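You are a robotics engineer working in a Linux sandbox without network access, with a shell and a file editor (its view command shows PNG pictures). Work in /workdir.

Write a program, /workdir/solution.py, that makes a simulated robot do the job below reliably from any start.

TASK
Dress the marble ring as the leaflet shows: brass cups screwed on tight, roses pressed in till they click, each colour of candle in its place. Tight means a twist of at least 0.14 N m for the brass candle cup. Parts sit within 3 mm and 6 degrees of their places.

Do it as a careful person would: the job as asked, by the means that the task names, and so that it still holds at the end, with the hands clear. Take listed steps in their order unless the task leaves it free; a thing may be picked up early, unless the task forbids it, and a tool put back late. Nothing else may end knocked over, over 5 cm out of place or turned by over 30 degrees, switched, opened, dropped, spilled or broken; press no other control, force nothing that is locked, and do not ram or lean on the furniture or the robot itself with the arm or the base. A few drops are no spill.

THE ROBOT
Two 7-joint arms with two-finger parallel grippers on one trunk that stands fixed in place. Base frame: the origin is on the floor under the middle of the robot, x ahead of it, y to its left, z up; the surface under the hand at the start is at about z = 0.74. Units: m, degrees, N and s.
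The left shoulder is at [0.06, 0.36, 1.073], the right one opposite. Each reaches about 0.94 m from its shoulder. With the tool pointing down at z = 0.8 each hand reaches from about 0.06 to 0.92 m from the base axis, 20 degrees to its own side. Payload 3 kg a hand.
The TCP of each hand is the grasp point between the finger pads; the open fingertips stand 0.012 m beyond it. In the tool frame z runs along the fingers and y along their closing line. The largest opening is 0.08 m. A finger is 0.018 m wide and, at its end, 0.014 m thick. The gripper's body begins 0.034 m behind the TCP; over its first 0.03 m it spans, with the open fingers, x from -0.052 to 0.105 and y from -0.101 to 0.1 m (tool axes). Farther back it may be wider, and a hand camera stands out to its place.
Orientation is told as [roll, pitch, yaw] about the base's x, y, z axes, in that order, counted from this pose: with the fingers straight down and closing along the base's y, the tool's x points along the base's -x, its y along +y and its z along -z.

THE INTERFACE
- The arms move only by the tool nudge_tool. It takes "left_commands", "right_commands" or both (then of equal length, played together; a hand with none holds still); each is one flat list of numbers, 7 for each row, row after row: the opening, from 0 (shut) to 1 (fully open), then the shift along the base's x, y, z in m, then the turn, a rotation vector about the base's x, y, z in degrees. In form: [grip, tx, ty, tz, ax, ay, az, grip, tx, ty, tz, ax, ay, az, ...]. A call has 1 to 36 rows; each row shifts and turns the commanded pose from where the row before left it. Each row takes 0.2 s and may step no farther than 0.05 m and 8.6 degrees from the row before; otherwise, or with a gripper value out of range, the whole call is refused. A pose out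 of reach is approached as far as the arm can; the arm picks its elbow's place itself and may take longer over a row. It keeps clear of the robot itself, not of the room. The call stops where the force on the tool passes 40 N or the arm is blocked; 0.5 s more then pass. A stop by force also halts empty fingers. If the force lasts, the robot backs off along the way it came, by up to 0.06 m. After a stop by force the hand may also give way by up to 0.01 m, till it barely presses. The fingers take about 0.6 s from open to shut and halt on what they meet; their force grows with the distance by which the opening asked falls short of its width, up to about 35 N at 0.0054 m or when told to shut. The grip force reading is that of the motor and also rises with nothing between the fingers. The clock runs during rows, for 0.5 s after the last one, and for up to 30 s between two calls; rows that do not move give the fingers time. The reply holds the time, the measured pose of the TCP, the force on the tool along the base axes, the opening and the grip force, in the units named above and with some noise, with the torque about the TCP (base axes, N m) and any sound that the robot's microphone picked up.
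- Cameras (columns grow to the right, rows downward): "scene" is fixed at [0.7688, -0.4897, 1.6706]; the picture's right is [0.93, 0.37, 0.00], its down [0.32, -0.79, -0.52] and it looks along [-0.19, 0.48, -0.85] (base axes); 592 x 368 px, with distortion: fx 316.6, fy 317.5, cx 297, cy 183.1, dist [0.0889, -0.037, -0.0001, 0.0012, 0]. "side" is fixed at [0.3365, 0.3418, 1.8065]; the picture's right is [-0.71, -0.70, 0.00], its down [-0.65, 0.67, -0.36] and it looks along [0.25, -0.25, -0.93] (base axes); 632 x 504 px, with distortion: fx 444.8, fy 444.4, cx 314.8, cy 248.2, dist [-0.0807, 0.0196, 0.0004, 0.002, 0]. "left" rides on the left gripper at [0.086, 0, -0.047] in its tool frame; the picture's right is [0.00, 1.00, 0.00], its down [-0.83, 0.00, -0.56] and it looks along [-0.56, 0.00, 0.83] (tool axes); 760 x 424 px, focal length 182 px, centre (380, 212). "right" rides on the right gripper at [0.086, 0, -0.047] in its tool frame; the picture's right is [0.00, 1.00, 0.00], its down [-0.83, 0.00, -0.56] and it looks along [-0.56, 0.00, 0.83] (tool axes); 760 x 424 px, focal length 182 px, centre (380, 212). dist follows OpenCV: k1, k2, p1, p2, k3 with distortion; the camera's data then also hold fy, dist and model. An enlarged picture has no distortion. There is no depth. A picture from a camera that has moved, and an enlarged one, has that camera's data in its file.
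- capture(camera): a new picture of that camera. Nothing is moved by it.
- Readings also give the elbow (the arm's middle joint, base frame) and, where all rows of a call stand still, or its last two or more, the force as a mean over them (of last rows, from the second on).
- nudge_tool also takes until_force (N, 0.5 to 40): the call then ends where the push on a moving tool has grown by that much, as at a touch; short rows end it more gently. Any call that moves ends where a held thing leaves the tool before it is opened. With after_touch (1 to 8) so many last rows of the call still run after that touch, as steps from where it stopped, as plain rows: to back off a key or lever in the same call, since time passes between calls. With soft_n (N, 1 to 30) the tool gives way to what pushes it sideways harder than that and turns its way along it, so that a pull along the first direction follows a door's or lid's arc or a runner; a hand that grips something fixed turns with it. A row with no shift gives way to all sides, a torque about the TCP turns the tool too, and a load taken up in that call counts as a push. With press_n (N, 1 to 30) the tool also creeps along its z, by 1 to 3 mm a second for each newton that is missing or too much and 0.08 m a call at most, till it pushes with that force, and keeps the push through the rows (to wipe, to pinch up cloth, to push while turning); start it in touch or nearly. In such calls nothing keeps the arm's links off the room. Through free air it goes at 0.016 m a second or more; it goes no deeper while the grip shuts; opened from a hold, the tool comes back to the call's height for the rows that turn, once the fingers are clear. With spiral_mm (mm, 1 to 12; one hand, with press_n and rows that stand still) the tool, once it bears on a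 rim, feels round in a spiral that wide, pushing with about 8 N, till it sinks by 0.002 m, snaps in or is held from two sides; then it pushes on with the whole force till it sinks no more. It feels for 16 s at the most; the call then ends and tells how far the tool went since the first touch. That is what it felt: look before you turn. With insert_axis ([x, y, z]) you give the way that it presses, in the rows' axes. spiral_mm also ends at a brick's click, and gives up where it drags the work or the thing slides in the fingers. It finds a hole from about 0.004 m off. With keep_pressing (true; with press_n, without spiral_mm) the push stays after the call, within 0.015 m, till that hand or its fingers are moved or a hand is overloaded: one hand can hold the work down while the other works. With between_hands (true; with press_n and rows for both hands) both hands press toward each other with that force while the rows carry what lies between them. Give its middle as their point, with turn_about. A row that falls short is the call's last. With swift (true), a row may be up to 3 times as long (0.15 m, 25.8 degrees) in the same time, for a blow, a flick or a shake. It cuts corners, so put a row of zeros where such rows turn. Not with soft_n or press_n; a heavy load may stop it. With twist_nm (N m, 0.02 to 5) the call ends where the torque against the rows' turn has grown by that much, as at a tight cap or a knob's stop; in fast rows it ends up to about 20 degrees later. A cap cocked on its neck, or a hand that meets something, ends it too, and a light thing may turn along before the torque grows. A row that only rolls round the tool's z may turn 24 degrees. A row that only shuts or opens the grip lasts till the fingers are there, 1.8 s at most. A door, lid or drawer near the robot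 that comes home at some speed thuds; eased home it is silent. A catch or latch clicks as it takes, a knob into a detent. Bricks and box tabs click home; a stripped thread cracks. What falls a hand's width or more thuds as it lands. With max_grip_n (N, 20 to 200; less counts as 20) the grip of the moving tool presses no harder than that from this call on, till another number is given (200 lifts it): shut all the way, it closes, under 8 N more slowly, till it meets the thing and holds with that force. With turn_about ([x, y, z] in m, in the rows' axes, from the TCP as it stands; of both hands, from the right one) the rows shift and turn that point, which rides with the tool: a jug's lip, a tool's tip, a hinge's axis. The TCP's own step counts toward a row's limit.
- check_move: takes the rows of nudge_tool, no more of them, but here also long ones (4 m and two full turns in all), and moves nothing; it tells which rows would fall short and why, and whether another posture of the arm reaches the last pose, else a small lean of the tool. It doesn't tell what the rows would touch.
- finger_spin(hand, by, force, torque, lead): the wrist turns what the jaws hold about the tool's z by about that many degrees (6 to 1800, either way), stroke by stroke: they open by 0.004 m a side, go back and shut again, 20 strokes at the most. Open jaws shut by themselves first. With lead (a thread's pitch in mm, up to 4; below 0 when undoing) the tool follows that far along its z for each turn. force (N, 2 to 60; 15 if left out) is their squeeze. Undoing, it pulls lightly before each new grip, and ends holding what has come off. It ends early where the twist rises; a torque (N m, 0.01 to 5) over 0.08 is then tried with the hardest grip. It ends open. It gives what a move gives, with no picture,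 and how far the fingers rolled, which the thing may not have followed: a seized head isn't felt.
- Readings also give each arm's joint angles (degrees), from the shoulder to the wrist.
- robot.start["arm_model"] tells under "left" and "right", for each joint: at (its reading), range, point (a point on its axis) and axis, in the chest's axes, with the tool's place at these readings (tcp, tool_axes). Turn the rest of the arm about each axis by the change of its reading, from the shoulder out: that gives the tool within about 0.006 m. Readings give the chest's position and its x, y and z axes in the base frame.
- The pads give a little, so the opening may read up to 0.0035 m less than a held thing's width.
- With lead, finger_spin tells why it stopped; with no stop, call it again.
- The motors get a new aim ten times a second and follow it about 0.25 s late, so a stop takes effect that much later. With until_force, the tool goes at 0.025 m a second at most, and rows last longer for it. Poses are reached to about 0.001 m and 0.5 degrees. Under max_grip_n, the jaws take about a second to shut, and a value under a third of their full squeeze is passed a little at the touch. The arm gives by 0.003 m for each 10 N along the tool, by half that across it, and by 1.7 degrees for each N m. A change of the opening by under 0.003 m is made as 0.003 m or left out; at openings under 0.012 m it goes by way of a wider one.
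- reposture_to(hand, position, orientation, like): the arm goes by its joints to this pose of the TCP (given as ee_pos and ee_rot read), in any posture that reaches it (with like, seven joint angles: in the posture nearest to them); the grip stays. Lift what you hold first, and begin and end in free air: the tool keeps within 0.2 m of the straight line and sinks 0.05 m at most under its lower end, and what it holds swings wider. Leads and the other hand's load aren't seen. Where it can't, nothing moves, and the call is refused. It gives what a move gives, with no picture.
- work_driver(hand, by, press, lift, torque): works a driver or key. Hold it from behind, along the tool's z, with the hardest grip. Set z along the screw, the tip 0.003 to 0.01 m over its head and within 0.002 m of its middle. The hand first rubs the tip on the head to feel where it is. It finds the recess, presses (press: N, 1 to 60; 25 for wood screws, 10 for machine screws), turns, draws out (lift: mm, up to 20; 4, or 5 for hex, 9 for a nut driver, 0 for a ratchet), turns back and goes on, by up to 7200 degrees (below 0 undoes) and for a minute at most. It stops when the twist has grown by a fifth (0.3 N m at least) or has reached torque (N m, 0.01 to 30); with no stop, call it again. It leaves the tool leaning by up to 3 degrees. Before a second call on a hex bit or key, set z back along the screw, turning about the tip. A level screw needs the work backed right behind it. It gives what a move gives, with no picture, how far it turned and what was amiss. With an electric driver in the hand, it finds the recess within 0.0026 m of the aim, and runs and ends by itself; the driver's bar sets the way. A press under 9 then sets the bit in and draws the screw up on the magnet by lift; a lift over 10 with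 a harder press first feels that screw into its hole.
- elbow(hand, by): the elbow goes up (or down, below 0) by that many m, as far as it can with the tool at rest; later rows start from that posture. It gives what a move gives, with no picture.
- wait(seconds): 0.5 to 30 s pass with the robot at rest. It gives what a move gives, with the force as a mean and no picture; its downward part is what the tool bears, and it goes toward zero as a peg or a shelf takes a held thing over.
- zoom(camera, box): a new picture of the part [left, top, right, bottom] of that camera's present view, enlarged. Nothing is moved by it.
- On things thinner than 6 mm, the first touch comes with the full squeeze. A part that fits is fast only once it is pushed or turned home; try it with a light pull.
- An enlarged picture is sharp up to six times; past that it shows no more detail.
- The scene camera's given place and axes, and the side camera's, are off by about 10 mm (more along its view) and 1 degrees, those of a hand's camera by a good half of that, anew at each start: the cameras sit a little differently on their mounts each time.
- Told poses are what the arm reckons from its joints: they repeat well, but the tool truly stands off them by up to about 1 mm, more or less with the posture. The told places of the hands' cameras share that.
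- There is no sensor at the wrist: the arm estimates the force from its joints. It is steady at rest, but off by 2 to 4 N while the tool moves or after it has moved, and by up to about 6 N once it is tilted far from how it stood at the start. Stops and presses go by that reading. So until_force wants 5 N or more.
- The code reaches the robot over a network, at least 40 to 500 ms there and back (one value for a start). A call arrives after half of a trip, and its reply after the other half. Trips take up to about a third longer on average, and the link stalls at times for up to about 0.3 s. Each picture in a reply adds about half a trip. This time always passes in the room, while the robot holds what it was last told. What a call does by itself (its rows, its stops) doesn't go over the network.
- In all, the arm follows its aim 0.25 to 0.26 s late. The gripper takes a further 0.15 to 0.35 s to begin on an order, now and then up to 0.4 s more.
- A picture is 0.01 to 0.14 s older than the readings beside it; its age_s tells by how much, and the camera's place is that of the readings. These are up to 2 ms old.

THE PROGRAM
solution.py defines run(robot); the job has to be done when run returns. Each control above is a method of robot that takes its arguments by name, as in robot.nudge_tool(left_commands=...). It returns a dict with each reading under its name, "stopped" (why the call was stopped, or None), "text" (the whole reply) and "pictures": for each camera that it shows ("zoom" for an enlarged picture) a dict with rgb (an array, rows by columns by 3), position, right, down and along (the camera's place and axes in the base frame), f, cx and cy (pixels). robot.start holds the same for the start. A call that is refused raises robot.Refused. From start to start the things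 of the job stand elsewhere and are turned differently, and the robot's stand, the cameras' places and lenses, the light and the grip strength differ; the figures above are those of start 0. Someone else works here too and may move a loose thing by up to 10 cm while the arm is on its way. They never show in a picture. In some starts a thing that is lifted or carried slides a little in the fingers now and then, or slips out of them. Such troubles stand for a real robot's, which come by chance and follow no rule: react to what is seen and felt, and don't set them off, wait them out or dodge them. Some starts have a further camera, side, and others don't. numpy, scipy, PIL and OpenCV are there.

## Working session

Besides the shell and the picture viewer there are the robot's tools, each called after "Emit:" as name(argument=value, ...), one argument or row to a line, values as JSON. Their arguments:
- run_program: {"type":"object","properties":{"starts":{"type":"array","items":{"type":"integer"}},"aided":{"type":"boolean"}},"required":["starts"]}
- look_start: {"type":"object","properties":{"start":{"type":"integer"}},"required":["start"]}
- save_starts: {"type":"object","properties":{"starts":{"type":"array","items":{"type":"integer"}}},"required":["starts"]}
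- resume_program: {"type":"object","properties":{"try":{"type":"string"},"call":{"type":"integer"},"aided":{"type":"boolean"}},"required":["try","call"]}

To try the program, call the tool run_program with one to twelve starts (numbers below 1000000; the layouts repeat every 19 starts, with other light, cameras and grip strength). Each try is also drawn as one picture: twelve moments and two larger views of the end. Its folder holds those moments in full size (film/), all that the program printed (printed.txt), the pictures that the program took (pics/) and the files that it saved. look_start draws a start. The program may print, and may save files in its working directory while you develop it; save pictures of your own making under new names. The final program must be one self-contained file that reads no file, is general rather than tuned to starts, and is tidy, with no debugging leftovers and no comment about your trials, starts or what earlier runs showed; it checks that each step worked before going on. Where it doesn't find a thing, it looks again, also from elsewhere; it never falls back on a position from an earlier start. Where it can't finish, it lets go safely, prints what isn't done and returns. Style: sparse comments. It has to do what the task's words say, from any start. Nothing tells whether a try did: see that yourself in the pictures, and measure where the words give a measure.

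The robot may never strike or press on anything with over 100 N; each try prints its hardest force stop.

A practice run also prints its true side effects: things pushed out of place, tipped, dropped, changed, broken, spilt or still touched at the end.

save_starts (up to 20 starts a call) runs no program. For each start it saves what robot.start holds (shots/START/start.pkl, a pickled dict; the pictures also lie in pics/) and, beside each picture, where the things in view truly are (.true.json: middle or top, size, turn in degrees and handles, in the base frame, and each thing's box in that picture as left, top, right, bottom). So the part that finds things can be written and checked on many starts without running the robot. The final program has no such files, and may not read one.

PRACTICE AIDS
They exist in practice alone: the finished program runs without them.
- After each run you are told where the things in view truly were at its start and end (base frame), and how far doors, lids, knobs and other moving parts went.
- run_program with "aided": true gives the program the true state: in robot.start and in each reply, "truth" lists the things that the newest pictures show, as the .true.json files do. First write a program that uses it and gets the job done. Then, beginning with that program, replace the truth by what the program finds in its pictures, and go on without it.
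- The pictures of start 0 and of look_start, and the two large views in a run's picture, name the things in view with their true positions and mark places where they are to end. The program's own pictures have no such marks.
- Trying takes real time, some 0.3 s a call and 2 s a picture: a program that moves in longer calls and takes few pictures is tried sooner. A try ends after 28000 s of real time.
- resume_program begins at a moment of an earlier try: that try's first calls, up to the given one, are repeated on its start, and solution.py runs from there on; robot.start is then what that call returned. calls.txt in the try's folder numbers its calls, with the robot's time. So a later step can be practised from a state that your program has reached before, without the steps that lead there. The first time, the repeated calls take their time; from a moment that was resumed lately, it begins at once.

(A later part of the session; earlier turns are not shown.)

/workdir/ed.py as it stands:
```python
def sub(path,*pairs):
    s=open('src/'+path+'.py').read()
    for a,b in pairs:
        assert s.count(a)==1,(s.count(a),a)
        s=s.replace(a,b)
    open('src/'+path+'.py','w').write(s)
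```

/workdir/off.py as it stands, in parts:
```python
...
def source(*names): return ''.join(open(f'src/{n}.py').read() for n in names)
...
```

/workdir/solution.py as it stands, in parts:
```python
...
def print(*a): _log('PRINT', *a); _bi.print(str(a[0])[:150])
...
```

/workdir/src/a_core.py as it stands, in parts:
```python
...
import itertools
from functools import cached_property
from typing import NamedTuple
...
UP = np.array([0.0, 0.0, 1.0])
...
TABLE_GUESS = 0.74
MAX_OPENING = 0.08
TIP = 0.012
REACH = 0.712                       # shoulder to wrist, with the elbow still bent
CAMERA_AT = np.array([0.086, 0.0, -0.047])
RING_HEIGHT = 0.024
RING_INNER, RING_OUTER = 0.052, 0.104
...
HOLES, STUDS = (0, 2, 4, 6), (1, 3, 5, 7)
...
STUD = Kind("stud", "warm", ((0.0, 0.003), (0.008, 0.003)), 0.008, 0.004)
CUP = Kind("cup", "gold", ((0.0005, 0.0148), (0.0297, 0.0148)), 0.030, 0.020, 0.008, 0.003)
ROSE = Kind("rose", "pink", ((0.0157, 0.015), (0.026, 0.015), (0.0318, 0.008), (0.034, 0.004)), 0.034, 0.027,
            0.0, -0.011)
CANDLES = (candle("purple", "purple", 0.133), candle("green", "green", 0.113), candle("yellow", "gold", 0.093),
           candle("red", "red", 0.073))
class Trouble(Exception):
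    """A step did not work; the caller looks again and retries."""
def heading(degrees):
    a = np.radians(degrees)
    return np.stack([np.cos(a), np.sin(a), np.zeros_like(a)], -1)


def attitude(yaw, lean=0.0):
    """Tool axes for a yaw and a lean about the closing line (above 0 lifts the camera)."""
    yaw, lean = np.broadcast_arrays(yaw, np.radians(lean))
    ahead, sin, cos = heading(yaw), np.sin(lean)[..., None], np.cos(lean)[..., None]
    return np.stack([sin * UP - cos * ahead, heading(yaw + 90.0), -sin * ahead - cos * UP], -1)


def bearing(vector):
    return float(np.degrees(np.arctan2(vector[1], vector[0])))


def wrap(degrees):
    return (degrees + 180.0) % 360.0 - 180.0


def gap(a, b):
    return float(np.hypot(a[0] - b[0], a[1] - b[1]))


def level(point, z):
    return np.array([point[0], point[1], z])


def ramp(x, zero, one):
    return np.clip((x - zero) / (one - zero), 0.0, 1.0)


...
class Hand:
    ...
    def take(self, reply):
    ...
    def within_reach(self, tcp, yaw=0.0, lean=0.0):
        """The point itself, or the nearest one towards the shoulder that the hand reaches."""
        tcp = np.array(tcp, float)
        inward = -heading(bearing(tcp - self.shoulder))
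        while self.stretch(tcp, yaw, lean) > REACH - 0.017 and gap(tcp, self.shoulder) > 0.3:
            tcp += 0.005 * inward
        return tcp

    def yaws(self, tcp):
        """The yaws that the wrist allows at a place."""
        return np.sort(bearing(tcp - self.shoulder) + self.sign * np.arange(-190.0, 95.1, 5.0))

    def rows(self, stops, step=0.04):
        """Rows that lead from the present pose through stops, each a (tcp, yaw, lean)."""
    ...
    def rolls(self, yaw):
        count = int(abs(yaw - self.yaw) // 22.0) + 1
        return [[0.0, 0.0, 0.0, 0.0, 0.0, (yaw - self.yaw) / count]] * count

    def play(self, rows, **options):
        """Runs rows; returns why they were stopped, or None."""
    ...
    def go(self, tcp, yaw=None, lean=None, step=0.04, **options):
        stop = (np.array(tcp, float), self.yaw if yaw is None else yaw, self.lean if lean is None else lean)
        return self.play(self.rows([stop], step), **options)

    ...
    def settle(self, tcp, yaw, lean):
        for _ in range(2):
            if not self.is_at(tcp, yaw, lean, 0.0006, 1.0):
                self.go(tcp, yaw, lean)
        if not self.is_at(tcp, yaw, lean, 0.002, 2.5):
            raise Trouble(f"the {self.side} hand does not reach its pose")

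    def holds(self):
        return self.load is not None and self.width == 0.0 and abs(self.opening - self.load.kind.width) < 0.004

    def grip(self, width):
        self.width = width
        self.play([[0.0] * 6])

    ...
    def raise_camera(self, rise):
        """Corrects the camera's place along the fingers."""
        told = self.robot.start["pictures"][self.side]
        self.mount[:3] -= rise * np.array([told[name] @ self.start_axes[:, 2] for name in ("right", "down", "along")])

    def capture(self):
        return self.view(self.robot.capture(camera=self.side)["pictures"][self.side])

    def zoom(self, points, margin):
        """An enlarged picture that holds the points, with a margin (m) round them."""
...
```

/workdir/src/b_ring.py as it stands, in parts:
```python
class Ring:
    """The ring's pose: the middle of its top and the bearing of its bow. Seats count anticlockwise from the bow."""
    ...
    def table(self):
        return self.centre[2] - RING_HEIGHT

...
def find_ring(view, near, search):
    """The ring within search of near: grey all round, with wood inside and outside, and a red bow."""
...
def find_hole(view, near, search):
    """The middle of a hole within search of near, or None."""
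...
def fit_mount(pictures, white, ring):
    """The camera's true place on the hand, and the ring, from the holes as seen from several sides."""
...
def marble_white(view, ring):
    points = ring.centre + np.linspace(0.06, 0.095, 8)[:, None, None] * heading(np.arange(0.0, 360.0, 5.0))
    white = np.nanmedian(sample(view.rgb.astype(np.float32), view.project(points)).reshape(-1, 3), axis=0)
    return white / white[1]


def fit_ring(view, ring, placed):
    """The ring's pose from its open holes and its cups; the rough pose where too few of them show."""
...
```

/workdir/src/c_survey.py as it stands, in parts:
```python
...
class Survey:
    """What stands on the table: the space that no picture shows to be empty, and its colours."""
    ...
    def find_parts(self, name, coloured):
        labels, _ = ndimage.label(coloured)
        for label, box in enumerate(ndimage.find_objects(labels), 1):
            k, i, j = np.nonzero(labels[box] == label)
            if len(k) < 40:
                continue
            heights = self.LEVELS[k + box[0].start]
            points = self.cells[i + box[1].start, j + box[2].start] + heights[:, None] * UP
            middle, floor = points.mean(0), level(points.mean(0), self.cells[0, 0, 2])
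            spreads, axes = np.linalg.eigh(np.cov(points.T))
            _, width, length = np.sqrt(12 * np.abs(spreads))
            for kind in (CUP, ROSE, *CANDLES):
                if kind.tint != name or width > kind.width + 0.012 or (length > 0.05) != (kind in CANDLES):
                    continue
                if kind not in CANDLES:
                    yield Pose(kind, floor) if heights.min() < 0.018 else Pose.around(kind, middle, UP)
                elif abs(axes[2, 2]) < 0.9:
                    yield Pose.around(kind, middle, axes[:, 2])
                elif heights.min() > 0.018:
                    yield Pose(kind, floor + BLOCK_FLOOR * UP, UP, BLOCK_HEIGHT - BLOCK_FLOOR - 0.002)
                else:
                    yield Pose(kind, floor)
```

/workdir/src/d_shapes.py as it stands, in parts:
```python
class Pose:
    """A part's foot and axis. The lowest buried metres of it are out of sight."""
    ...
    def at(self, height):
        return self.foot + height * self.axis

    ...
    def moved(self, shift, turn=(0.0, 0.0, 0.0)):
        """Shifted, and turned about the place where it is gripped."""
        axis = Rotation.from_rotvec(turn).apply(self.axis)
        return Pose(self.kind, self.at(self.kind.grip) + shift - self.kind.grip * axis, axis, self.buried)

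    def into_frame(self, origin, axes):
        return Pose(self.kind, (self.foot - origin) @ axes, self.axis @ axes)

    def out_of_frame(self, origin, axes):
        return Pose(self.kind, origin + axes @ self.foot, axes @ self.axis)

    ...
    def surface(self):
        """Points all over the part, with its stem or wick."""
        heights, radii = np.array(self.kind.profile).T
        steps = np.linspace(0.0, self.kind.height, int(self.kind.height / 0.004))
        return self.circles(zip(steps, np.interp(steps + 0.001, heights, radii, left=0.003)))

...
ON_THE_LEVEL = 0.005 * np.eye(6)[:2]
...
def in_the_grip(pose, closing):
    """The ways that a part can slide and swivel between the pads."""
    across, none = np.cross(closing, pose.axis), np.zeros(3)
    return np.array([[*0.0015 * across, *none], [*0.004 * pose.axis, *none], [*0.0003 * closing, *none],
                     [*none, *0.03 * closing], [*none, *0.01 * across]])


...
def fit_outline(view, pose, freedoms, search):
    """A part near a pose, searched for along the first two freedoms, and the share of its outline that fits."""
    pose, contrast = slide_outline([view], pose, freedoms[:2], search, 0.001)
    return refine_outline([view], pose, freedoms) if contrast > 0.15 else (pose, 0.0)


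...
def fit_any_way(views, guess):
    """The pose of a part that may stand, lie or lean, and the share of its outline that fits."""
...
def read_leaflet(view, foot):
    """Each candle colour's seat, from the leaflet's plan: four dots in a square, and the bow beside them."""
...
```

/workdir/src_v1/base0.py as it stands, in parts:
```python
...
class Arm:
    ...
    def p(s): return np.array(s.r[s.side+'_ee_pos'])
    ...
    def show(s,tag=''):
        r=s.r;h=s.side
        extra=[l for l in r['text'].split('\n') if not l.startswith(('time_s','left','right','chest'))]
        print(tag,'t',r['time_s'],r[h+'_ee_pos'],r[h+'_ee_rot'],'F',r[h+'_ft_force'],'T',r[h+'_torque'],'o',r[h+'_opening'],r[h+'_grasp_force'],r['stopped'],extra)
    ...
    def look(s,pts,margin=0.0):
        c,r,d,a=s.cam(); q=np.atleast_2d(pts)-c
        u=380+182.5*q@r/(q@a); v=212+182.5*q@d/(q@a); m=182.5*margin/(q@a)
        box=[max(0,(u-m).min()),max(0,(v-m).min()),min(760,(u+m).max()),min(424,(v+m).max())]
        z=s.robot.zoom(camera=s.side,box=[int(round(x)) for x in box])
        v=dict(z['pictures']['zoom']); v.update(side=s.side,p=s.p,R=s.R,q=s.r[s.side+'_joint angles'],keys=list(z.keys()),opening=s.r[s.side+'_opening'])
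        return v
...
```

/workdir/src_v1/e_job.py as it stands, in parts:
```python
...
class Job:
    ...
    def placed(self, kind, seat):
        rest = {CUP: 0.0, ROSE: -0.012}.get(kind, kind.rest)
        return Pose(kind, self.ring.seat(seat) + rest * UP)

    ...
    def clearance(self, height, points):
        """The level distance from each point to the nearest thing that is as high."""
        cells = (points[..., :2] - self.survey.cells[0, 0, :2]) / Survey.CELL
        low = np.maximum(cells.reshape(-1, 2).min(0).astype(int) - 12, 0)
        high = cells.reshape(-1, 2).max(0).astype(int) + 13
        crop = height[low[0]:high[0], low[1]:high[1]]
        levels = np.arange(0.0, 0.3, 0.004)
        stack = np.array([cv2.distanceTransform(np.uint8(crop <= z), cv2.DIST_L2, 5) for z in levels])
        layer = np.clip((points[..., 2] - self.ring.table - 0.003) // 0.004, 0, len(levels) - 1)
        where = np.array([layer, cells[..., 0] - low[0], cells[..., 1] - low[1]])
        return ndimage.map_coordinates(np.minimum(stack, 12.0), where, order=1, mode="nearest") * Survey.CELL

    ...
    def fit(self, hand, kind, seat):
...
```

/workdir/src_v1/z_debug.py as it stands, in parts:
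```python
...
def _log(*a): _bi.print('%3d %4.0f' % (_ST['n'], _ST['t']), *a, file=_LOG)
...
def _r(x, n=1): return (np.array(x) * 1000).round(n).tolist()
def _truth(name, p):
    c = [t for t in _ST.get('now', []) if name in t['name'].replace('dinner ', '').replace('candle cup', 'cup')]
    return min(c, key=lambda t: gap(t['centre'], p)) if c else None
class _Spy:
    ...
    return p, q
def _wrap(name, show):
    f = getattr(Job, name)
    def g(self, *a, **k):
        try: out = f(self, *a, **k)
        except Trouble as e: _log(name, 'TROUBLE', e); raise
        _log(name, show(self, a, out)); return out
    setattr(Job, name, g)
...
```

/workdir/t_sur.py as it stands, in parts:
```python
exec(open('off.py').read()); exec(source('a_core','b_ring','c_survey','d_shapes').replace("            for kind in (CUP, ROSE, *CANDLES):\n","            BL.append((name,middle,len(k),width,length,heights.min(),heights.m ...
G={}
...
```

```bash
cd /workdir && mkdir -p old && mv src/exp*.py src/base0.py old/ && rm src/e_job.py && cat > src/e_room.py <<'EOF'


def hand_points(width):
    """Points on the hand's skin, in the tool frame."""
    def slab(xs, ys, z):
        return [(x, y, z) for x in xs for y in ys]

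    across, middle = np.linspace(-0.101, 0.101, 21), (-0.019, 0.0, 0.019)
    points = slab((-0.022, 0.0, 0.022), across, -0.034) + slab((-0.03, 0.03), across, -0.1)
    points += slab((-0.037, -0.052), middle, -0.044) + slab((0.035, 0.05, 0.065, 0.08), middle, -0.049)
    points += slab((0.092, 0.106), middle, -0.038)
    points += [(x, y, z) for x, y, _ in 0.06 * heading(np.arange(0.0, 360.0, 20.0)) for z in (-0.09, -0.15, -0.21)]
    for outward, z in ((0.0, TIP), (0.007, TIP), (0.014, TIP), (0.02, -0.005), (0.026, -0.014)):
        points += slab((-0.009, 0.0, 0.009), (-width / 2 - outward, width / 2 + outward), z)
    return np.array(points)


class Stance(NamedTuple):
    """How awkwardly a hand stands in a pose, and how far it can turn on from there."""
    cost: float
    hand: Hand
    tcp: np.ndarray
    yaw: float
    lean: float
    span: float


def cheapest(stances):
    return min(stances, key=lambda stance: stance.cost)


class Room:
    """The heights of everything on the table, and the room that they leave a hand."""
    LAYER = 0.004

    def __init__(self, survey, ring, parts, slack, failed):
        self.cells, self.table, self.failed = survey.cells, ring.table, failed
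        self.height = np.maximum(survey.height - slack, 0.0)
        self.height[survey.near(ring.centre, RING_OUTER + 0.002)] = RING_HEIGHT - 0.006
        for turn in (-13.0, 0.0, 13.0):
            self.height[survey.near(ring.centre + RING_OUTER * heading(ring.bow + turn), 0.016)] = 0.02
        for part in parts:
            points = part.surface()
            np.maximum.at(self.height, self.index(points), points[:, 2] - ring.table)

    def index(self, points):
        cells = np.round((points[..., :2] - self.cells[0, 0, :2]) / Survey.CELL).astype(int)
        return tuple(np.moveaxis(np.clip(cells, 0, np.array(self.height.shape) - 1), -1, 0))

    @cached_property
    def distances(self):
        return Survey.CELL * np.minimum([cv2.distanceTransform(np.uint8(self.height <= z), cv2.DIST_L2, 5)
                                         for z in np.arange(0.0, 0.3, self.LAYER)], 32.0)

    def clearance(self, points):
        """The level distance from each point to the nearest thing that is as high."""
        x, y = np.moveaxis(points[..., :2] - self.cells[0, 0, :2], -1, 0) / Survey.CELL
        z = points[..., 2] - self.table
        distance = ndimage.map_coordinates(self.distances, [(z - 0.003) // self.LAYER, x, y], order=1, mode="nearest")
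        return np.where(z > 0.0015, distance, 0.0)

    def free_spot(self):
        """An open patch of the table that both hands reach."""
        away = np.abs(self.cells[..., :2] - [0.47, 0.0])
        score = np.where((away < [0.11, 0.26]).all(-1), self.distances[0] - 0.12 * away.sum(-1), -np.inf)
        return level(self.cells[np.unravel_index(score.argmax(), score.shape)], self.table)

    def stance(self, hand, tcp, lean, width, yaw=None, turning=False):
        """The best stance of a hand at a place: at any yaw, at a given one, or with room for turning."""
        yaws = hand.yaws(tcp, lean)
        axes = attitude(yaws, lean).swapaxes(1, 2)
        room = self.clearance(tcp + hand_points(width) @ axes).min(1)
        sight = self.clearance(tcp + np.linspace([0.0, 0.0, TIP], CAMERA_AT, 9)[2:] @ axes).min(1)
        stretch = hand.stretch(tcp, yaws, lean)
        cost = 10 * ramp(room, 0.03, 0.0) ** 2 + 0.7 * ramp(sight, 0.015, 0.0) + np.abs(yaws) / 400 + abs(lean) / 10
        cost += 3 * ramp(stretch, 0.68, REACH) + 2 * ramp(hand.sign * tcp[1], 0.0, -0.4)
        cost[(room < 0.004) | (stretch > REACH) | (abs(lean) > 55.0)] = np.inf
        if yaw is not None:
            cost[np.abs(wrap(yaws - yaw)) > 2.5] = np.inf
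        for tried in self.failed:
            if tried.hand is hand and gap(tried.tcp, tcp) < 0.02:
                cost += 4 * ramp(np.hypot(yaws - tried.yaw, 2 * (lean - tried.lean)), 50.0, 0.0)
        spans = np.zeros_like(yaws)
        if turning:
            free = room >= min(0.02, 0.7 * room.max())
            for k in range(1, len(yaws)):
                spans[k] = min(spans[k - 1] + yaws[k] - yaws[k - 1], 150.0) * (free[k] and free[k - 1])
            cost += np.where(spans >= 20.0, 150.0 / (spans + 1.0), np.inf)
        best = cost.argmin()
        return Stance(cost[best], hand, tcp, yaws[best], lean, spans[best])

    def grasps(self, hand, part):
        """Stances for taking a part, each with the lean at which the part then stands upright."""
        toward, tilt = bearing(part.axis), part.tilt
        ways = [(toward, tilt), (toward + 180.0, -tilt)] if 1.0 < tilt < 179.0 else [(None, tilt)]
        for lean, (yaw, tilt) in itertools.product((0.0, -15.0, 15.0, 30.0, 40.0, 48.0), ways):
            options = []
            for rise in (0.0, 0.004, 0.007):
                stance = self.stance(hand, part.at(part.kind.grip) + rise * UP, lean, part.kind.gape, yaw)
                options.append(stance._replace(cost=stance.cost + 500 * rise))
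            yield cheapest(options), wrap(lean - tilt)

    def safe_height(self, hand, goal, yaw, lean):
        """The height at which the hand and its load clear everything on the way to a pose."""
        points = hand_points(max(hand.width, hand.opening))
        floor = 0.0 if gap(goal, hand.tcp) < 0.04 else 0.075 if hand.load else 0.17
        if hand.load:
            points = np.vstack([points, hand.load.surface()[::4]])
        shares = np.linspace(0.0, 1.0, 50)
        axes = attitude(hand.yaw + shares * (yaw - hand.yaw), hand.lean + shares * (lean - hand.lean))
        offsets = points @ axes.swapaxes(1, 2)
        swept = np.linspace(hand.tcp, goal, len(shares))[:, None] + offsets
        tops = np.maximum(ndimage.grey_dilation(self.height, 9)[self.index(swept)], floor)
        return self.table + (tops - offsets[..., 2]).max() + 0.015
EOF
cat > src/f_job.py <<'EOF'


class Job:
    def __init__(self, robot):
        self.robot = robot
        self.hands = [Hand(robot, "left"), Hand(robot, "right")]
        self.ring = self.survey = None
        self.stages = [[(CUP, seat) for seat in STUDS], [(ROSE, seat) for seat in HOLES]]
        self.loose = []
        self.placed, self.done = set(), set()
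        self.turned = {}                # the seats where fastening has begun, with the degrees turned there
        self.failed = []
        self.setbacks = 0
        self.slack = 0.0

    # Moving

    def room(self, without=None):
        parts = [part for part in self.loose + [self.ring.part(*task) for task in self.placed]
                 if without is None or np.linalg.norm(part.middle - without.middle) > 0.01]
        return Room(self.survey, self.ring, parts, self.slack, self.failed)

    def safe_height(self, hand, goal, yaw, lean):
        return self.room().safe_height(hand, goal, yaw, lean) if self.survey else TABLE_GUESS + 0.21

    def travel(self, hand, goal, yaw, lean):
        """Goes up, across and down to a pose."""
        z = self.safe_height(hand, goal, yaw, lean)
        stops = [(level(hand.tcp, z), hand.yaw, hand.lean)] * 2 if hand.tcp[2] < z - 0.003 else []
        if goal[2] < z - 0.003:
            stops += [(level(goal, z), yaw, lean)] * 2
        stopped = hand.play(hand.rows(stops + [(goal, yaw, lean)]))
        if stopped:
            raise Trouble(f"the {hand.side} hand was stopped on its way: {stopped}")

    def fly(self, hand, goal, yaw, lean=0.0):
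        """Goes to a pose for looking, or as near to it as is safe."""
        goal = hand.within_reach(goal, yaw, lean)
        goal[2] = max(goal[2], self.safe_height(hand, goal, yaw, lean))
        self.travel(hand, hand.within_reach(goal, yaw, lean), yaw, lean)

    def park(self, hand):
        home = np.array([0.35, 0.45 * hand.sign, 1.05])
        if gap(hand.tcp, home) > 0.01 or hand.tcp[2] < 1.0:
            self.fly(hand, home, 0.0)

    def use(self, hand):
        for other in self.hands:
            if other is not hand:
                self.park(other)

    def hover(self, stance, offset):
        if stance.cost == np.inf:
            self.give_slack("there is no room for the hand")
        self.use(stance.hand)
        self.travel(stance.hand, stance.tcp + offset, stance.yaw, stance.lean)
        stance.hand.settle(stance.tcp + offset, stance.yaw, stance.lean)

    def give_slack(self, complaint):
        """The survey overstates heights; where that leaves no way, it is taken less strictly next time."""
        self.slack = min(self.slack + 0.005, 0.015)
        raise Trouble(complaint)

    # Finding things

    @property
    def aside(self):
        """After each setback the hands look from somewhat different places."""
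        return 0.025 * min(self.setbacks, 1) * heading(137.5 * self.setbacks)

    def look_down(self, hand, point, yaw, back, height):
        eye = point + self.aside - back * heading(yaw) + height * UP
        self.fly(hand, eye - attitude(yaw) @ CAMERA_AT, yaw)

    def sight(self, hand, part, search):
        """The pose of a part that is expected close by, or None."""
        view = hand.zoom([part.foot, part.at(part.kind.height)], part.kind.width / 2 + search + 0.006)
        pose, share = fit_outline(view, part, ON_THE_LEVEL, search)
        return pose if share > 0.45 else None

    def expect(self, hand, part, search):
        pose = self.sight(hand, part, search)
        if pose is None:
            raise Trouble(f"the {part.kind.name} is not where it was")
        return pose

    def examine(self, part):
        """The pose of a part that may have fallen over, as seen from three sides; or None."""
        hand = min(self.hands, key=lambda hand: hand.stretch(part.middle))
        self.use(hand)
        views = []
        for side, back in ((-0.1, 0.13), (0.0, 0.01), (0.1, 0.13)):
            self.look_down(hand, part.middle + [0.0, side, 0.0], 0.0, back, 0.23)
            views.append(hand.zoom(part.middle, part.kind.height / 2 + 0.035))
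        pose, share = fit_any_way(views, part)
        return pose if share > 0.4 else None

    def seek_ring(self, hand):
        """The ring, roughly, as seen from above it."""
        near = self.ring.centre if self.ring else np.array([0.6, 0.0, TABLE_GUESS + RING_HEIGHT])
        ring = self.ring or find_ring(hand.capture(), near, 0.3)
        for x, y in ((0.0, 0.0), (0.0, 0.0), (-0.1, 0.15), (-0.1, -0.15), (0.1, 0.15), (0.1, -0.15)):
            self.look_down(hand, ring.centre if ring else near + [x, y, 0.0], 0.0, 0.11, 0.32)
            above, ring = ring, find_ring(hand.capture(), near, 0.3)
            if above and ring and gap(above.centre, ring.centre) < 0.04:
                return ring
        raise Trouble("the ring is not seen")

    def find_ring_again(self, hand):
        self.use(hand)
        ring = self.seek_ring(hand)
        self.ring = fit_ring(hand.zoom(ring.rim, 0.015), ring, self.placed)

    def calibrate(self, hand):
        self.use(hand)
        ring = self.seek_ring(hand)
        pictures = [hand.zoom(ring.rim, 0.015).picture]
        hand.white = marble_white(hand.view(pictures[0]), ring)
        for yaw, back, side, height in ((0, 0.1, 0.13, 0.22), (0, 0.1, -0.09, 0.22), (-90, 0.07, 0.0, 0.22),
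                                        (-180, 0.07, 0.0, 0.24), (-90, 0.11, 0.0, 0.32)):
            self.look_down(hand, ring.centre + [0.0, side * hand.sign, 0.0], yaw * hand.sign, back, height)
            pictures.append(hand.zoom(ring.rim, 0.012).picture)
        hand.mount, found = fit_mount(pictures, hand.white, ring)
        hand.raise_camera(ring.centre[2] - found.centre[2])
        self.ring = Ring(level(found.centre, ring.centre[2]), found.bow)

    def gauge_height(self):
        """The pictures leave the table's height open; a light touch on the marble settles it."""
        if self.setbacks:
            self.find_ring_again(self.hands[0])
        room = self.room()
        stance = cheapest(room.stance(hand, self.ring.seat(seat) + TIP * UP, 0.0, 0.0)
                          for hand in self.hands for seat in HOLES)
        hand = stance.hand
        hand.width = 0.0
        self.hover(stance, 0.03 * UP)
        touched = hand.go(stance.tcp - 0.02 * UP, step=0.002, until_force=5)
        rise = hand.tcp[2] - stance.tcp[2] - 0.0003
        hand.go(hand.tcp + 0.05 * UP)
        if not touched:
            raise Trouble("the ring's top was not felt")
        for each in self.hands:
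            each.raise_camera(rise)
        for point in (self.ring.centre, *(part.foot for part in self.loose)):
            point[2] += rise

    def study_leaflet(self):
        foot = level(self.ring.centre + [0.19, 0.0, 0.0], self.ring.table)
        for (x, y), hand in itertools.product(((-0.02, 0.05), (-0.1, 0.15)), self.hands[::-1]):
            self.use(hand)
            self.fly(hand, self.ring.centre + self.aside + [x, y * hand.sign, 0.28], 0.0, -15.0)
            for side in (-0.1, 0.1):
                corners = [foot + [0.05, side + reach, 0.09] for reach in (-0.22, 0.22)]
                seats = read_leaflet(hand.zoom(corners, 0.05), foot)
                if seats:
                    self.stages.append(list(seats.items()))
                    return
        raise Trouble("the leaflet's plan cannot be read")

    def take_survey(self):
        """Maps the table. A part that is not where an earlier survey found it gets a closer look."""
        views = []
        for hand in self.hands:
            self.use(hand)
            hand.width = MAX_OPENING
            for x, y, yaw in ((-0.25, 0.42, 0), (-0.25, 0.12, 0), (-0.03, 0.14, 0), (0.1, 0.14, -180),
                              (0.1, 0.42, -180), (-0.03, 0.42, 0)):
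                self.fly(hand, self.ring.centre + self.aside + [x, y * hand.sign, 0.266], yaw * hand.sign)
                views.append(hand.capture())
        survey = Survey(views, self.ring, [self.ring.part(*task) for task in self.placed])
        before = self.loose if self.survey else [part for part in survey.parts if part.tilt < 1.0]
        self.survey, self.loose = survey, list(survey.parts)
        for k, part in enumerate(survey.parts):
            same = [old for old in before if old.kind is part.kind and gap(old.middle, part.middle) < 0.006]
            self.loose[k] = same[0] if same else self.examine(part) or part
        for part in self.loose:
            fallen = {task for task in self.placed if task[0] is part.kind and part.kind in CANDLES}
            self.placed, self.done = self.placed - fallen, self.done - fallen

    # Handling

    def approach(self, stance, part):
        """Brings the open fingers round a part, looking at it three times on the way down."""
        hand, offset = stance.hand, stance.tcp - part.foot
        hand.width = part.kind.gape
        self.failed.append(stance)
        self.hover(stance, 0.09 * UP)
        part = self.expect(hand, part, 0.01)
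        for z in (part.surface()[:, 2].max() + 0.019, stance.tcp[2]):
            if hand.go(level(part.foot + offset, z), step=0.005, until_force=8):
                raise Trouble(f"something is in the way of the {part.kind.name}")
            part = self.expect(hand, part, 0.005)
        hand.settle(part.foot + offset, stance.yaw, stance.lean)
        self.failed.pop()
        return part

    def pick(self, stance, part):
        hand, kind = stance.hand, part.kind
        try:
            seen = self.approach(stance, part)
        finally:
            self.loose.remove(part)
        hand.grip(0.0)
        if abs(hand.opening - kind.width) > 0.004:
            raise Trouble(f"the {kind.name} was not gripped")
        hand.load = seen.into_frame(hand.tcp, hand.axes)
        hand.load.foot[1] = hand.load.axis[1] = 0.0
        if hand.go(hand.tcp + (part.buried + 0.015) * UP, step=0.012) or not hand.holds():
            raise Trouble(f"the {kind.name} did not come up")

    def check_load(self, hand):
        """Sees whether the held part has slid or swivelled."""
        guess = hand.load.out_of_frame(hand.tcp, hand.axes)
        kind, closing = guess.kind, hand.axes[:, 1]
        view = hand.zoom([guess.foot, guess.at(kind.height)], kind.width / 2 + 0.015)
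        fits = []
        for swivel in (0.0, 0.12, -0.12, 0.25, -0.25, 0.45, -0.45):
            start = guess.moved(0.0, swivel * closing)
            fits.append(fit_outline(view, start, in_the_grip(start, closing), 0.01))
            if fits[0][1] > 0.6:
                break
        pose, share = max(fits, key=lambda fit: fit[1])
        if share < 0.35 or abs(hand.opening - kind.width) > 0.004:
            raise Trouble(f"the {kind.name} does not sit well in the hand")
        if np.linalg.norm(pose.axis - guess.axis) * kind.height < 0.004:
            pose = Pose.around(kind, pose.middle, guess.axis)
        hand.load = pose.into_frame(hand.tcp, hand.axes)

    def let_go(self, hand, kind):
        for _ in range(2):
            if hand.force[2] > 7.0:
                hand.go(hand.tcp + 0.0002 * min(hand.force[2], 15.0) * UP)
        hand.grip(max(kind.gape, hand.width))
        hand.load = None
        hand.go(hand.tcp + 0.055 * UP, step=0.02)

    def set_down(self, hand):
        """Puts the held part on a free patch of the table, as upright as there is room for."""
        load, kind, room = hand.load, hand.load.kind, self.room()
        spot = room.free_spot()
        for tilt in (0, 90, -90) if kind in CANDLES else sorted(range(-180, 180, 4), key=abs):
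            lean = wrap(load.upright_lean + tilt)
            stance = room.stance(hand, spot - (load.surface() @ attitude(0.0, lean)[2]).min() * UP, lean, kind.gape)
            if stance.cost < np.inf:
                break
        self.hover(stance, 0.025 * UP)
        hand.go(stance.tcp - 0.008 * UP, step=0.002, until_force=5)
        part = load.out_of_frame(hand.tcp, hand.axes)
        self.let_go(hand, kind)
        return part

    def aim(self, hand, kind, seat):
        """The middle of a seat, on the level of the ring's top, as seen from close by; or None."""
        expected = self.ring.seat(seat)
        if kind is ROSE:
            return find_hole(hand.zoom(expected, 0.022), expected, 0.01)
        pose = self.sight(hand, Pose(STUD if kind is CUP else CUP, expected), 0.01)
        return pose and pose.foot

    def seat_stance(self, room, hand, kind, seat, lean):
        return room.stance(hand, self.ring.seat(seat) + (kind.rest + kind.grip) * UP, lean, kind.gape)

    def insert(self, hand, seat):
        """Lowers the held part into its seat and lets go of it."""
        kind, snaps = hand.load.kind, hand.snaps
        for _ in range(5):
            stance = self.seat_stance(self.room(), hand, kind, seat, hand.load.upright_lean)
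            self.failed.append(stance)
            out_of_sight_line = 0.0006 * max(stance.lean, 0.0) * heading(stance.yaw)
            self.hover(stance, (kind.entry - kind.rest + 0.045) * UP + out_of_sight_line)
            target = self.aim(hand, kind, seat)
            if target is None:
                self.find_ring_again(hand)
                continue
            self.check_load(hand)
            lean = hand.load.upright_lean
            if abs(lean - stance.lean) > 8.0:
                self.failed.pop()
                continue
            home = target + kind.rest * UP - attitude(stance.yaw, lean) @ hand.load.foot
            above = home + (kind.entry - kind.rest + 0.005) * UP
            if hand.go(above, stance.yaw, lean, step=0.02):
                raise Trouble(f"the {kind.name} was lost over the ring")
            hand.settle(above, stance.yaw, lean)
            hand.go(home - 0.004 * UP, step=0.002, until_force=6)
            if hand.holds() and (kind is CUP or hand.tcp[2] > home[2] + 0.004):
                hand.play([[0.0] * 6] * 5, press_n=8, spiral_mm=4, insert_axis=[0.0, 0.0, -1.0])
            if not hand.holds():
                raise Trouble(f"the {kind.name} was lost over the ring")
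            if hand.tcp[2] < home[2] + 0.003:
                self.failed.pop()
                self.placed.add((kind, seat))
                if kind is ROSE and hand.snaps > snaps:
                    self.done.add((kind, seat))
                return self.let_go(hand, kind)
            hand.go(hand.tcp + 0.02 * UP, step=0.01)
        raise Trouble(f"the {kind.name} does not go into its seat")

    # Fastening

    def stroke(self, stance, way):
        """Turns the cup on (way 1) or back (-1) by one stroke; returns the degrees, and whether it resisted."""
        hand = stance.hand
        begin, end = (stance.yaw, stance.yaw - stance.span)[::way]
        if way * (hand.yaw - end) < min(stance.span, 60.0) - 1.0:
            hand.play(hand.rolls(begin))
        reply = hand.take(self.robot.finger_spin(hand=hand.side, by=hand.yaw - end, force=20, torque=0.25, lead=way))
        hand.width = CUP.gape
        return abs(reply["fingers rolled"]), "twist" in (reply["stopped"] or "")

    def screw(self, seat):
        """Turns a cup until it twice in a row resists the set torque without giving."""
        cup = self.ring.part(CUP, seat).moved(CUP.rest * UP)
        room = self.room(cup)
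        stance = cheapest(room.stance(hand, cup.at(CUP.grip), 0.0, CUP.gape, turning=True) for hand in self.hands)
        self.approach(stance, cup)
        turned, firm = self.turned.setdefault(seat, 0.0), 0
        while firm < 2 and self.turned[seat] < turned + 1800:
            rolled, resisted = self.stroke(stance, 1)
            firm = firm + 1 if resisted and rolled < 10 else 0
            self.turned[seat] += max(rolled, 10)
        cocked = self.turned[seat] < 600
        while cocked and self.turned[seat] > -90:
            self.turned[seat] -= max(self.stroke(stance, -1)[0], 30)
        self.let_go(stance.hand, CUP)
        if firm < 2 or cocked:
            del self.turned[seat]
            raise Trouble("the cup does not screw home")
        self.done.add((CUP, seat))
        self.find_ring_again(stance.hand)

    def press(self, seat):
        """Presses a rose with the shut fingers until it clicks."""
        rose, offset = self.ring.part(ROSE, seat), (ROSE.height + TIP) * UP
        room = self.room(rose)
        stance = cheapest(room.stance(hand, rose.foot + offset, 0.0, 0.0) for hand in self.hands)
        hand, snaps = stance.hand, stance.hand.snaps
        hand.width = 0.0
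        self.failed.append(stance)
        self.hover(stance, 0.04 * UP)
        home = self.expect(hand, rose, 0.008).foot + offset
        hand.settle(home + 0.02 * UP, stance.yaw, 0.0)
        if hand.go(home - 0.003 * UP, step=0.002, until_force=5) and hand.tcp[2] < home[2] + 0.006:
            self.turned[seat] = 0.0
            for force in (20, 26, 30):
                if hand.snaps == snaps:
                    hand.play([[0.0] * 6] * 10, press_n=force)
        hand.go(home + 0.04 * UP, step=0.02)
        if hand.snaps == snaps:
            raise Trouble("the rose did not click")
        self.failed.pop()
        self.done.add((ROSE, seat))

    def inspect_candles(self):
        """Sees from above that each candle set so far stands in its cup."""
        hand = min(self.hands, key=lambda hand: gap(hand.tcp, self.ring.centre))
        self.use(hand)
        unseen = [task for task in self.placed if task[0] in CANDLES]
        for side, back in ((0.0, 0.16), (0.12, 0.16), (-0.12, 0.16), (0.0, 0.26)):
            self.look_down(hand, self.ring.centre + [0.0, side, 0.0], 0.0, back, 0.32)
            unseen = [task for task in unseen if not self.sight(hand, self.ring.part(*task), 0.004)]
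            if not unseen:
                self.done |= self.placed
                return
        raise Trouble(f"the {unseen[0][0].name} is not seen in its cup")

    # The order of the work

    def plan(self, tasks):
        """Shares out the loose parts among the seats; returns the easiest move as (stance, part, seat).

        A move without a seat sets the part down, upright and where both hands reach it."""
        parts = [part for part in self.loose if any(part.kind is kind for kind, _ in tasks)]
        if not parts:
            raise Trouble(f"no loose {tasks[0][0].name} is seen")
        room = self.room()

        @cache
        def seat_cost(hand, kind, seat, lean):
            return self.seat_stance(room, hand, kind, seat, lean).cost

        costs, moves = np.full((len(parts), len(tasks)), 1e3), {}
        for i, part in enumerate(parts):
            around = self.room(part)
            grasps = [grasp for hand in self.hands for grasp in around.grasps(hand, part)]
            for (j, (kind, seat)), (stance, lean) in itertools.product(enumerate(tasks), grasps):
                if kind is not part.kind or stance.cost == np.inf:
                    continue
                detour = 8.0 + abs(lean) / 5 + min(seat_cost(hand, kind, seat, lean)
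                                                   for hand in self.hands for lean in (0.0, -15.0, 15.0, 30.0))
                for cost, goal in ((seat_cost(stance.hand, kind, seat, lean), seat), (detour, None)):
                    if stance.cost + cost < costs[i, j]:
                        costs[i, j], moves[i, j] = stance.cost + cost, (stance, part, goal)
        pairs = [pair for pair in zip(*linear_sum_assignment(costs)) if pair in moves]
        if not pairs:
            self.give_slack(f"no {parts[0].kind.name} can be reached")
        on_the_ring = [gap(part.middle, self.ring.centre) < RING_OUTER for part in parts]
        return moves[min(pairs, key=lambda pair: costs[pair] - 100 * on_the_ring[pair[0]])]

    def step(self, tasks):
        kind, seat = next((task for task in tasks if task in self.placed), (None, None))
        if kind is CUP:
            self.screw(seat)
        elif kind is ROSE:
            self.press(seat)
        elif kind:
            self.inspect_candles()
        else:
            stance, part, seat = self.plan(tasks)
            self.pick(stance, part)
            if seat is not None:
                return self.insert(stance.hand, seat)
            seen = self.examine(self.set_down(stance.hand))
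            if seen is None:
                raise Trouble(f"the {part.kind.name} did not stay where it was put")
            self.loose.append(seen)

    def empty_hands(self):
        for hand in self.hands:
            if hand.holds():
                self.set_down(hand)
            elif hand.width == 0.0 and hand.opening > 0.003:
                hand.grip(min(hand.opening + 0.017, MAX_OPENING))
            hand.load = None

    def recover(self):
        self.empty_hands()
        self.placed = {(kind, seat) for kind, seat in self.placed
                       if kind in CANDLES or seat in self.turned or (kind, seat) in self.done}
        self.find_ring_again(self.hands[self.setbacks % 2])
        self.take_survey()

    def attempt(self, action, *arguments):
        try:
            action(*arguments)
            return True
        except (Trouble, self.robot.Refused) as trouble:
            print(f"Setback: {trouble}.")
            self.setbacks += 1
            return False

    def persist(self, action, *arguments):
        return any(self.attempt(action, *arguments) for _ in range(4))

    def next_tasks(self):
        """What is left of the first stage that is not finished."""
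        return next(filter(None, ([task for task in stage if task not in self.done] for stage in self.stages)), [])

    def dress(self):
        if not (all(self.persist(self.calibrate, hand) for hand in self.hands)
                and all(self.persist(action) for action in (self.study_leaflet, self.take_survey, self.gauge_height))):
            return
        for _ in range(70):
            if not self.next_tasks() or self.setbacks > 16:
                return
            if not (self.attempt(self.step, self.next_tasks()) or self.persist(self.recover)):
                return

    def finish(self):
        self.persist(self.empty_hands)
        for hand in self.hands:
            self.persist(self.park, hand)
        for kind, count in ((CUP, len(STUDS)), (ROSE, len(HOLES)), *((kind, 1) for kind in CANDLES)):
            missing = count - sum(task[0] is kind for task in self.done)
            if missing:
                print(f"Not done: {missing} x {kind.name}.")
        if not self.next_tasks():
            print("The ring is dressed.")


def run(robot):
    job = Job(robot)
    try:
        job.dress()
    finally:
        job.finish()
EOF
cat > mk.sh <<'EOF'
cd /workdir/src; cat a_core.py b_ring.py c_survey.py d_shapes.py e_room.py f_job.py "$@" > ../solution.py; cd ..; python -m py_compile solution.py && wc -l solution.py
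EOF
python - <<'EOF'
exec(open('ed.py').read())
sub('a_core',
("from functools import cached_property","from functools import cache, cached_property"),
('''    def yaws(self, tcp):
        """The yaws that the wrist allows at a place."""
        return np.sort(bearing(tcp - self.shoulder) + self.sign * np.arange(-190.0, 95.1, 5.0))
''','''    def yaws(self, tcp, lean):
        """The yaws that the wrist allows at a place."""
        spare = 5.0 * (abs(lean) // 8)
        return np.sort(bearing(tcp - self.shoulder) + self.sign * np.arange(spare - 190.0, 95.1 - spare, 5.0))
'''),
('''        return self.load is not None and self.width == 0.0 and abs(self.opening - self.load.kind.width) < 0.004
''','''        return self.load is not None and self.width == 0.0 and self.opening > 0.003
'''))
sub('c_survey',
("(length > 0.05) != (kind in CANDLES):","(name == \"gold\" and (length > 0.05) != (kind in CANDLES)):"),
("if kind.tint != name or width > kind.width + 0.012 or (name","if kind.tint != name or width > kind.width + 0.012 or (name"))
EOF
sed -i 's/^exec(open(.off.py.).read()); exec(source(.a_core.,.b_ring.,.c_survey.,.d_shapes.,.e_job.))/exec(open("off.py").read()); exec(source("a_core","b_ring","c_survey","d_shapes","e_room","f_job"))/' t_st.py
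cat > t_st.py <<'EOF'
exec(open("off.py").read()); exec(source("a_core","b_ring","c_survey","d_shapes","e_room","f_job"))
class R: pass
def job(s):
    V,ring=load(s); r=R(); r.start=pickle.load(open(f'shots/{s}/start.pkl','rb'))
    j=Job(r); j.ring=ring; j.survey=Survey(V['survey'],ring,[]); j.loose=list(j.survey.parts); j.stages.append(list(zip(CANDLES,STUDS))); return j
if __name__=='__main__':
  for s in map(int,sys.argv[1:]):
    j=job(s); rm=j.room(); H=rm.height; im=cv2.applyColorMap(np.uint8(np.clip(H/0.15,0,1)*255),cv2.COLORMAP_TURBO)[::-1,::-1]
    cv2.imwrite(f'v/h{s}.png',cv2.resize(im,None,fx=2,fy=2,interpolation=cv2.INTER_NEAREST))
    out=[]; t=time.time()
    while j.next_tasks():
        try: st,p,seat=j.plan(j.next_tasks())
        except Trouble as e:
            out.append(str(e))
            if j.slack>=0.015: break
            continue
        out.append('%s:%s%.0f/y%d/l%d/r%d>%s'%(p.kind.name[:3],st.hand.side[0],st.cost,st.yaw,st.lean,round(1000*(st.tcp-p.at(p.kind.grip))[2]),seat)); j.loose.remove(p)
        if seat is None: j.loose.append(Pose(p.kind,j.room().free_spot()))
        else: j.placed.add((p.kind,seat)); j.done.add((p.kind,seat))
    print(s,'%.0fs'%(time.time()-t),rm.free_spot().round(2),' '.join(out))
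EOF
python t_st.py 0 1 2 3 4 5 6 7 8 9
```

```text
0 4s [0.43 0.07 0.74] cup:l0/y-1/l0/r0>7 cup:r0/y-38/l0/r0>1 cup:l2/y-116/l0/r0>5 cup:r2/y-82/l-15/r0>3 ros:l0/y0/l0/r0>6 ros:l0/y0/l0/r0>0 ros:l0/y2/l0/r0>2 ros:l0/y37/l0/r0>4 gre:r0/y-18/l0/r0>3 pur:r0/y-28/l0/r0>1 red:l0/y0/l0/r0>7 yel:l1/y51/l0/r0>5
1 5s [ 0.38 -0.12  0.74] cup:l0/y40/l0/r0>5 cup:l0/y-30/l0/r0>7 cup:l0/y1/l0/r0>3 cup:r0/y44/l0/r0>1 ros:l0/y1/l0/r0>6 ros:l0/y-18/l0/r0>2 ros:l0/y44/l0/r0>0 ros:r2/y1/l15/r0>4 gre:r0/y33/l0/r0>3 pur:r0/y46/l0/r0>1 yel:r0/y2/l0/r0>5 red:r0/y0/l0/r0>7
2 5s [0.43 0.09 0.74] cup:l0/y7/l0/r0>7 cup:r0/y0/l0/r0>1 cup:l3/y-11/l0/r0>5 cup:r3/y91/l15/r0>3 ros:l0/y0/l0/r0>6 ros:l0/y-1/l0/r0>2 ros:l0/y-27/l0/r0>4 ros:l3/y-16/l0/r0>0 red:l0/y-1/l0/r0>7 gre:r0/y-13/l0/r0>3 pur:r0/y-32/l0/r0>1 yel:l1/y29/l0/r0>5
3 4s [0.36 0.08 0.74] cup:l0/y0/l0/r0>7 cup:l0/y-1/l0/r0>5 cup:r0/y3/l0/r0>1 cup:r1/y50/l0/r0>3 ros:l0/y-91/l0/r0>6 ros:l0/y1/l0/r0>4 ros:l0/y-12/l0/r0>0 ros:r1/y118/l0/r0>2 gre:r0/y-27/l0/r0>3 pur:r0/y-46/l0/r0>1 red:r0/y1/l0/r0>7 yel:r0/y64/l0/r0>5
4 5s [ 0.37 -0.12  0.74] cup:l0/y-6/l0/r0>5 cup:r0/y20/l0/r0>1 cup:l0/y-10/l0/r0>7 cup:r4/y37/l-15/r0>3 ros:l0/y-1/l0/r0>6 ros:l0/y1/l0/r0>2 ros:r0/y0/l0/r0>0 ros:l0/y1/l0/r0>4 gre:r0/y21/l0/r0>3 pur:r0/y36/l0/r0>1 yel:r0/y-18/l0/r0>5 red:r0/y15/l0/r0>7
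5 4s [ 0.47 -0.11  0.74] cup:l0/y-1/l0/r0>7 cup:l0/y0/l0/r0>5 cup:r5/y31/l0/r0>1 cup:r4/y175/l-15/r0>3 ros:l0/y2/l0/r0>6 ros:l0/y0/l0/r0>2 ros:l0/y-34/l0/r0>4 ros:l0/y0/l0/r0>0 gre:r0/y27/l0/r0>3 pur:r0/y42/l0/r0>1 yel:l1/y1/l0/r0>5 red:r0/y-10/l0/r0>7
6 4s [ 0.36 -0.02  0.74] cup:r0/y0/l0/r0>3 cup:l0/y0/l0/r0>7 cup:r0/y-15/l0/r0>1 cup:l1/y-13/l0/r0>5 ros:l0/y1/l0/r0>6 ros:l0/y0/l0/r0>0 ros:l0/y-1/l0/r0>2 ros:r1/y1/l0/r0>4 red:r0/y0/l0/r0>7 gre:r0/y28/l0/r0>3 pur:r0/y39/l0/r0>1 yel:r0/y-5/l0/r0>5
7 5s [0.48 0.14 0.74] cup:r0/y0/l0/r0>3 cup:l0/y-2/l0/r0>7 cup:l0/y-16/l0/r0>5 cup:r0/y99/l0/r0>1 ros:l0/y68/l0/r0>6 ros:r1/y38/l0/r0>2 ros:l0/y1/l0/r0>4 ros:r6/y32/l0/r0>0 gre:r0/y-12/l0/r0>3 red:r0/y20/l0/r0>7 pur:r0/y-30/l0/r0>1 yel:r0/y50/l0/r0>5
8 5s [0.36 0.   0.74] cup:l0/y-1/l0/r0>5 cup:r0/y12/l0/r0>3 cup:r0/y-18/l0/r0>1 cup:r0/y-14/l0/r0>7 ros:l0/y0/l0/r0>6 ros:l0/y-1/l0/r0>0 ros:l0/y0/l0/r0>4 ros:l0/y-2/l0/r0>2 gre:r0/y32/l0/r0>3 pur:r0/y47/l0/r0>1 red:r0/y25/l0/r0>7 yel:r0/y37/l0/r0>5
9 5s [0.38 0.   0.74] cup:l0/y0/l0/r0>5 cup:l0/y1/l0/r0>7 cup:r3/y-60/l0/r0>3 cup:r2/y165/l-15/r0>1 ros:l0/y-1/l0/r0>6 ros:l0/y0/l0/r0>4 ros:l2/y-35/l0/r0>2 ros:l1/y43/l0/r0>0 red:l0/y0/l0/r0>7 gre:r0/y-2/l0/r0>3 pur:r0/y-20/l0/r0>1 yel:l0/y0/l0/r0>5
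```

View /workdir/v/h4.png

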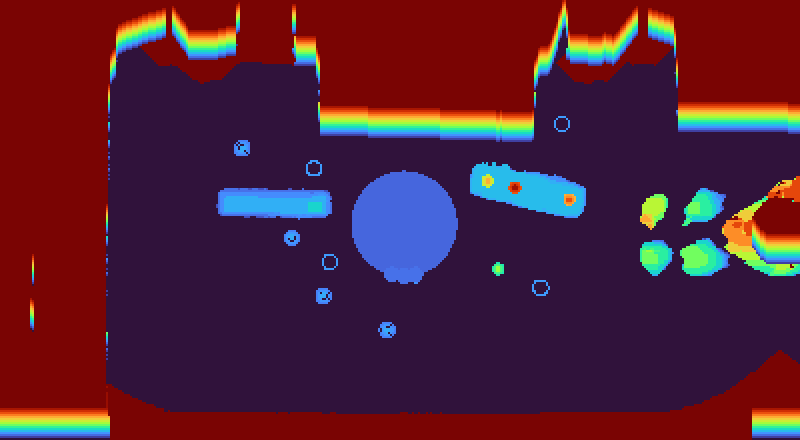

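```bash
cd /workdir && python - <<'EOF'
s=open('src/z_debug.py').read()
i=s.index("def _wrap(name, show):")
s=s[:i]+'''_any0 = fit_any_way
def fit_any_way(views, guess):
    p, q = _any0(views, guess); t = _truth(guess.kind.name, p.middle)
    _ANY.append(dict(n=_ST['n'], views=[(v.picture, v.eye, v.axes, v.white) for v in views], kind=guess.kind.name, guess=(guess.foot, guess.axis, guess.buried), fit=(p.foot, p.axis), share=q, truth=t))
    _log('NOTE any', guess.kind.name, 'q %.2f' % q, 'guess', _r(guess.middle, 0), 'tilt %.0f' % guess.tilt, 'fit tilt %.0f to %.0f' % (p.tilt, bearing(p.axis)), ('err', _r(p.at(p.kind.height / 2) - t['centre']), t['tilt']) if t else '')
    return p, q
_ANY = []; _SUR = []
_sv0 = Survey.__init__
def _sv(self, views, ring, placed):
    _SUR.append(dict(n=_ST['n'], views=[(v.picture, v.eye, v.axes, v.white) for v in views], ring=(ring.centre.copy(), ring.bow), placed=[(p.kind.name, p.foot, p.buried) for p in placed]))
    _sv0(self, views, ring, placed)
Survey.__init__ = _sv
def _wrap(name, show):
    f = getattr(Job, name)
    def g(self, *a, **k):
        try: out = f(self, *a, **k)
        except Trouble as e: _log(name, 'TROUBLE', e); raise
        _log(name, show(self, a, out)); return out
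    setattr(Job, name, g)
def _st(s): return '%s c%.1f %s yaw %.0f lean %.0f span %.0f' % (s.hand.side, s.cost, _r(s.tcp, 0), s.yaw, s.lean, s.span)
_wrap('calibrate', lambda s, a, o: (a[0].side, _r(a[0].mount), _r(s.ring.centre), round(s.ring.bow, 1)))
_wrap('gauge_height', lambda s, a, o: _r(s.ring.centre))
_wrap('find_ring_again', lambda s, a, o: (_r(s.ring.centre), round(s.ring.bow, 1)))
_wrap('study_leaflet', lambda s, a, o: [x[1] for x in s.stages[2]])
_wrap('take_survey', lambda s, a, o: [(p.kind.name[:4], _r(p.foot, 0), round(p.tilt)) for p in s.loose])
_wrap('plan', lambda s, a, o: (_st(o[0]), o[1].kind.name, o[2]))
_wrap('hover', lambda s, a, o: _st(a[0]))
_wrap('pick', lambda s, a, o: (_r(a[0].hand.load.foot), a[0].hand.opening))
_wrap('aim', lambda s, a, o: (a[2], None if o is None else _r(o - s.ring.seat(a[2]))))
_wrap('insert', lambda s, a, o: a[1])
_wrap('screw', lambda s, a, o: ('DONE', 'rolled', round(s.turned[a[0]])))
_wrap('press', lambda s, a, o: ('DONE', a[0]))
_wrap('inspect_candles', lambda s, a, o: ('DONE', len(s.done)))
_wrap('set_down', lambda s, a, o: (_r(o.middle, 0), round(o.tilt)))
_DROPS = globals().get('_DROPS', {})
_tr0 = Job.travel
def _travel(self, hand, goal, yaw, lean):
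    if hand.holds() and gap(goal, hand.tcp) > 0.1:
        key = 'candle' if hand.load.kind in CANDLES else hand.load.kind.name
        _ST[key] = _ST.get(key, 0) + 1
        if (key, _ST[key]) in _DROPS:
            share, tip = _DROPS[key, _ST[key]]
            z = self.safe_height(hand, goal, yaw, lean); mid = level(hand.tcp + share * (goal - hand.tcp), z)
            hand.go(level(hand.tcp, z)); hand.go(mid, hand.yaw, hand.lean + tip)
            _log('NOTE forced drop', key, _r(hand.tcp, 0)); hand.grip(0.05); hand.grip(0.0)
            raise Trouble('forced drop')
    return _tr0(self, hand, goal, yaw, lean)
Job.travel = _travel
_run0 = run
def run(robot):
    for t in robot.start.get('truth', []): _ST['truth'].setdefault(t['name'], []).append(np.array(t['centre']))
    try: _run0(_Spy(robot))
    except Exception: _log(_tb.format_exc()); raise
    finally:
        _pk.dump(_FITS, open('fits.pkl', 'wb')); _pk.dump(_ANY, open('any.pkl', 'wb')); _pk.dump(_SUR[:1] + _SUR[1:][-3:], open('sur.pkl', 'wb'))
'''
open('src/z_debug.py','w').write(s)
EOF
sh mk.sh z_debug.py; df -h /workdir | tail -1; du -sh runs
```

```text
1431 solution.py
/dev/vda        252G  2.8G   79G   4% /
1.4G	runs
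```

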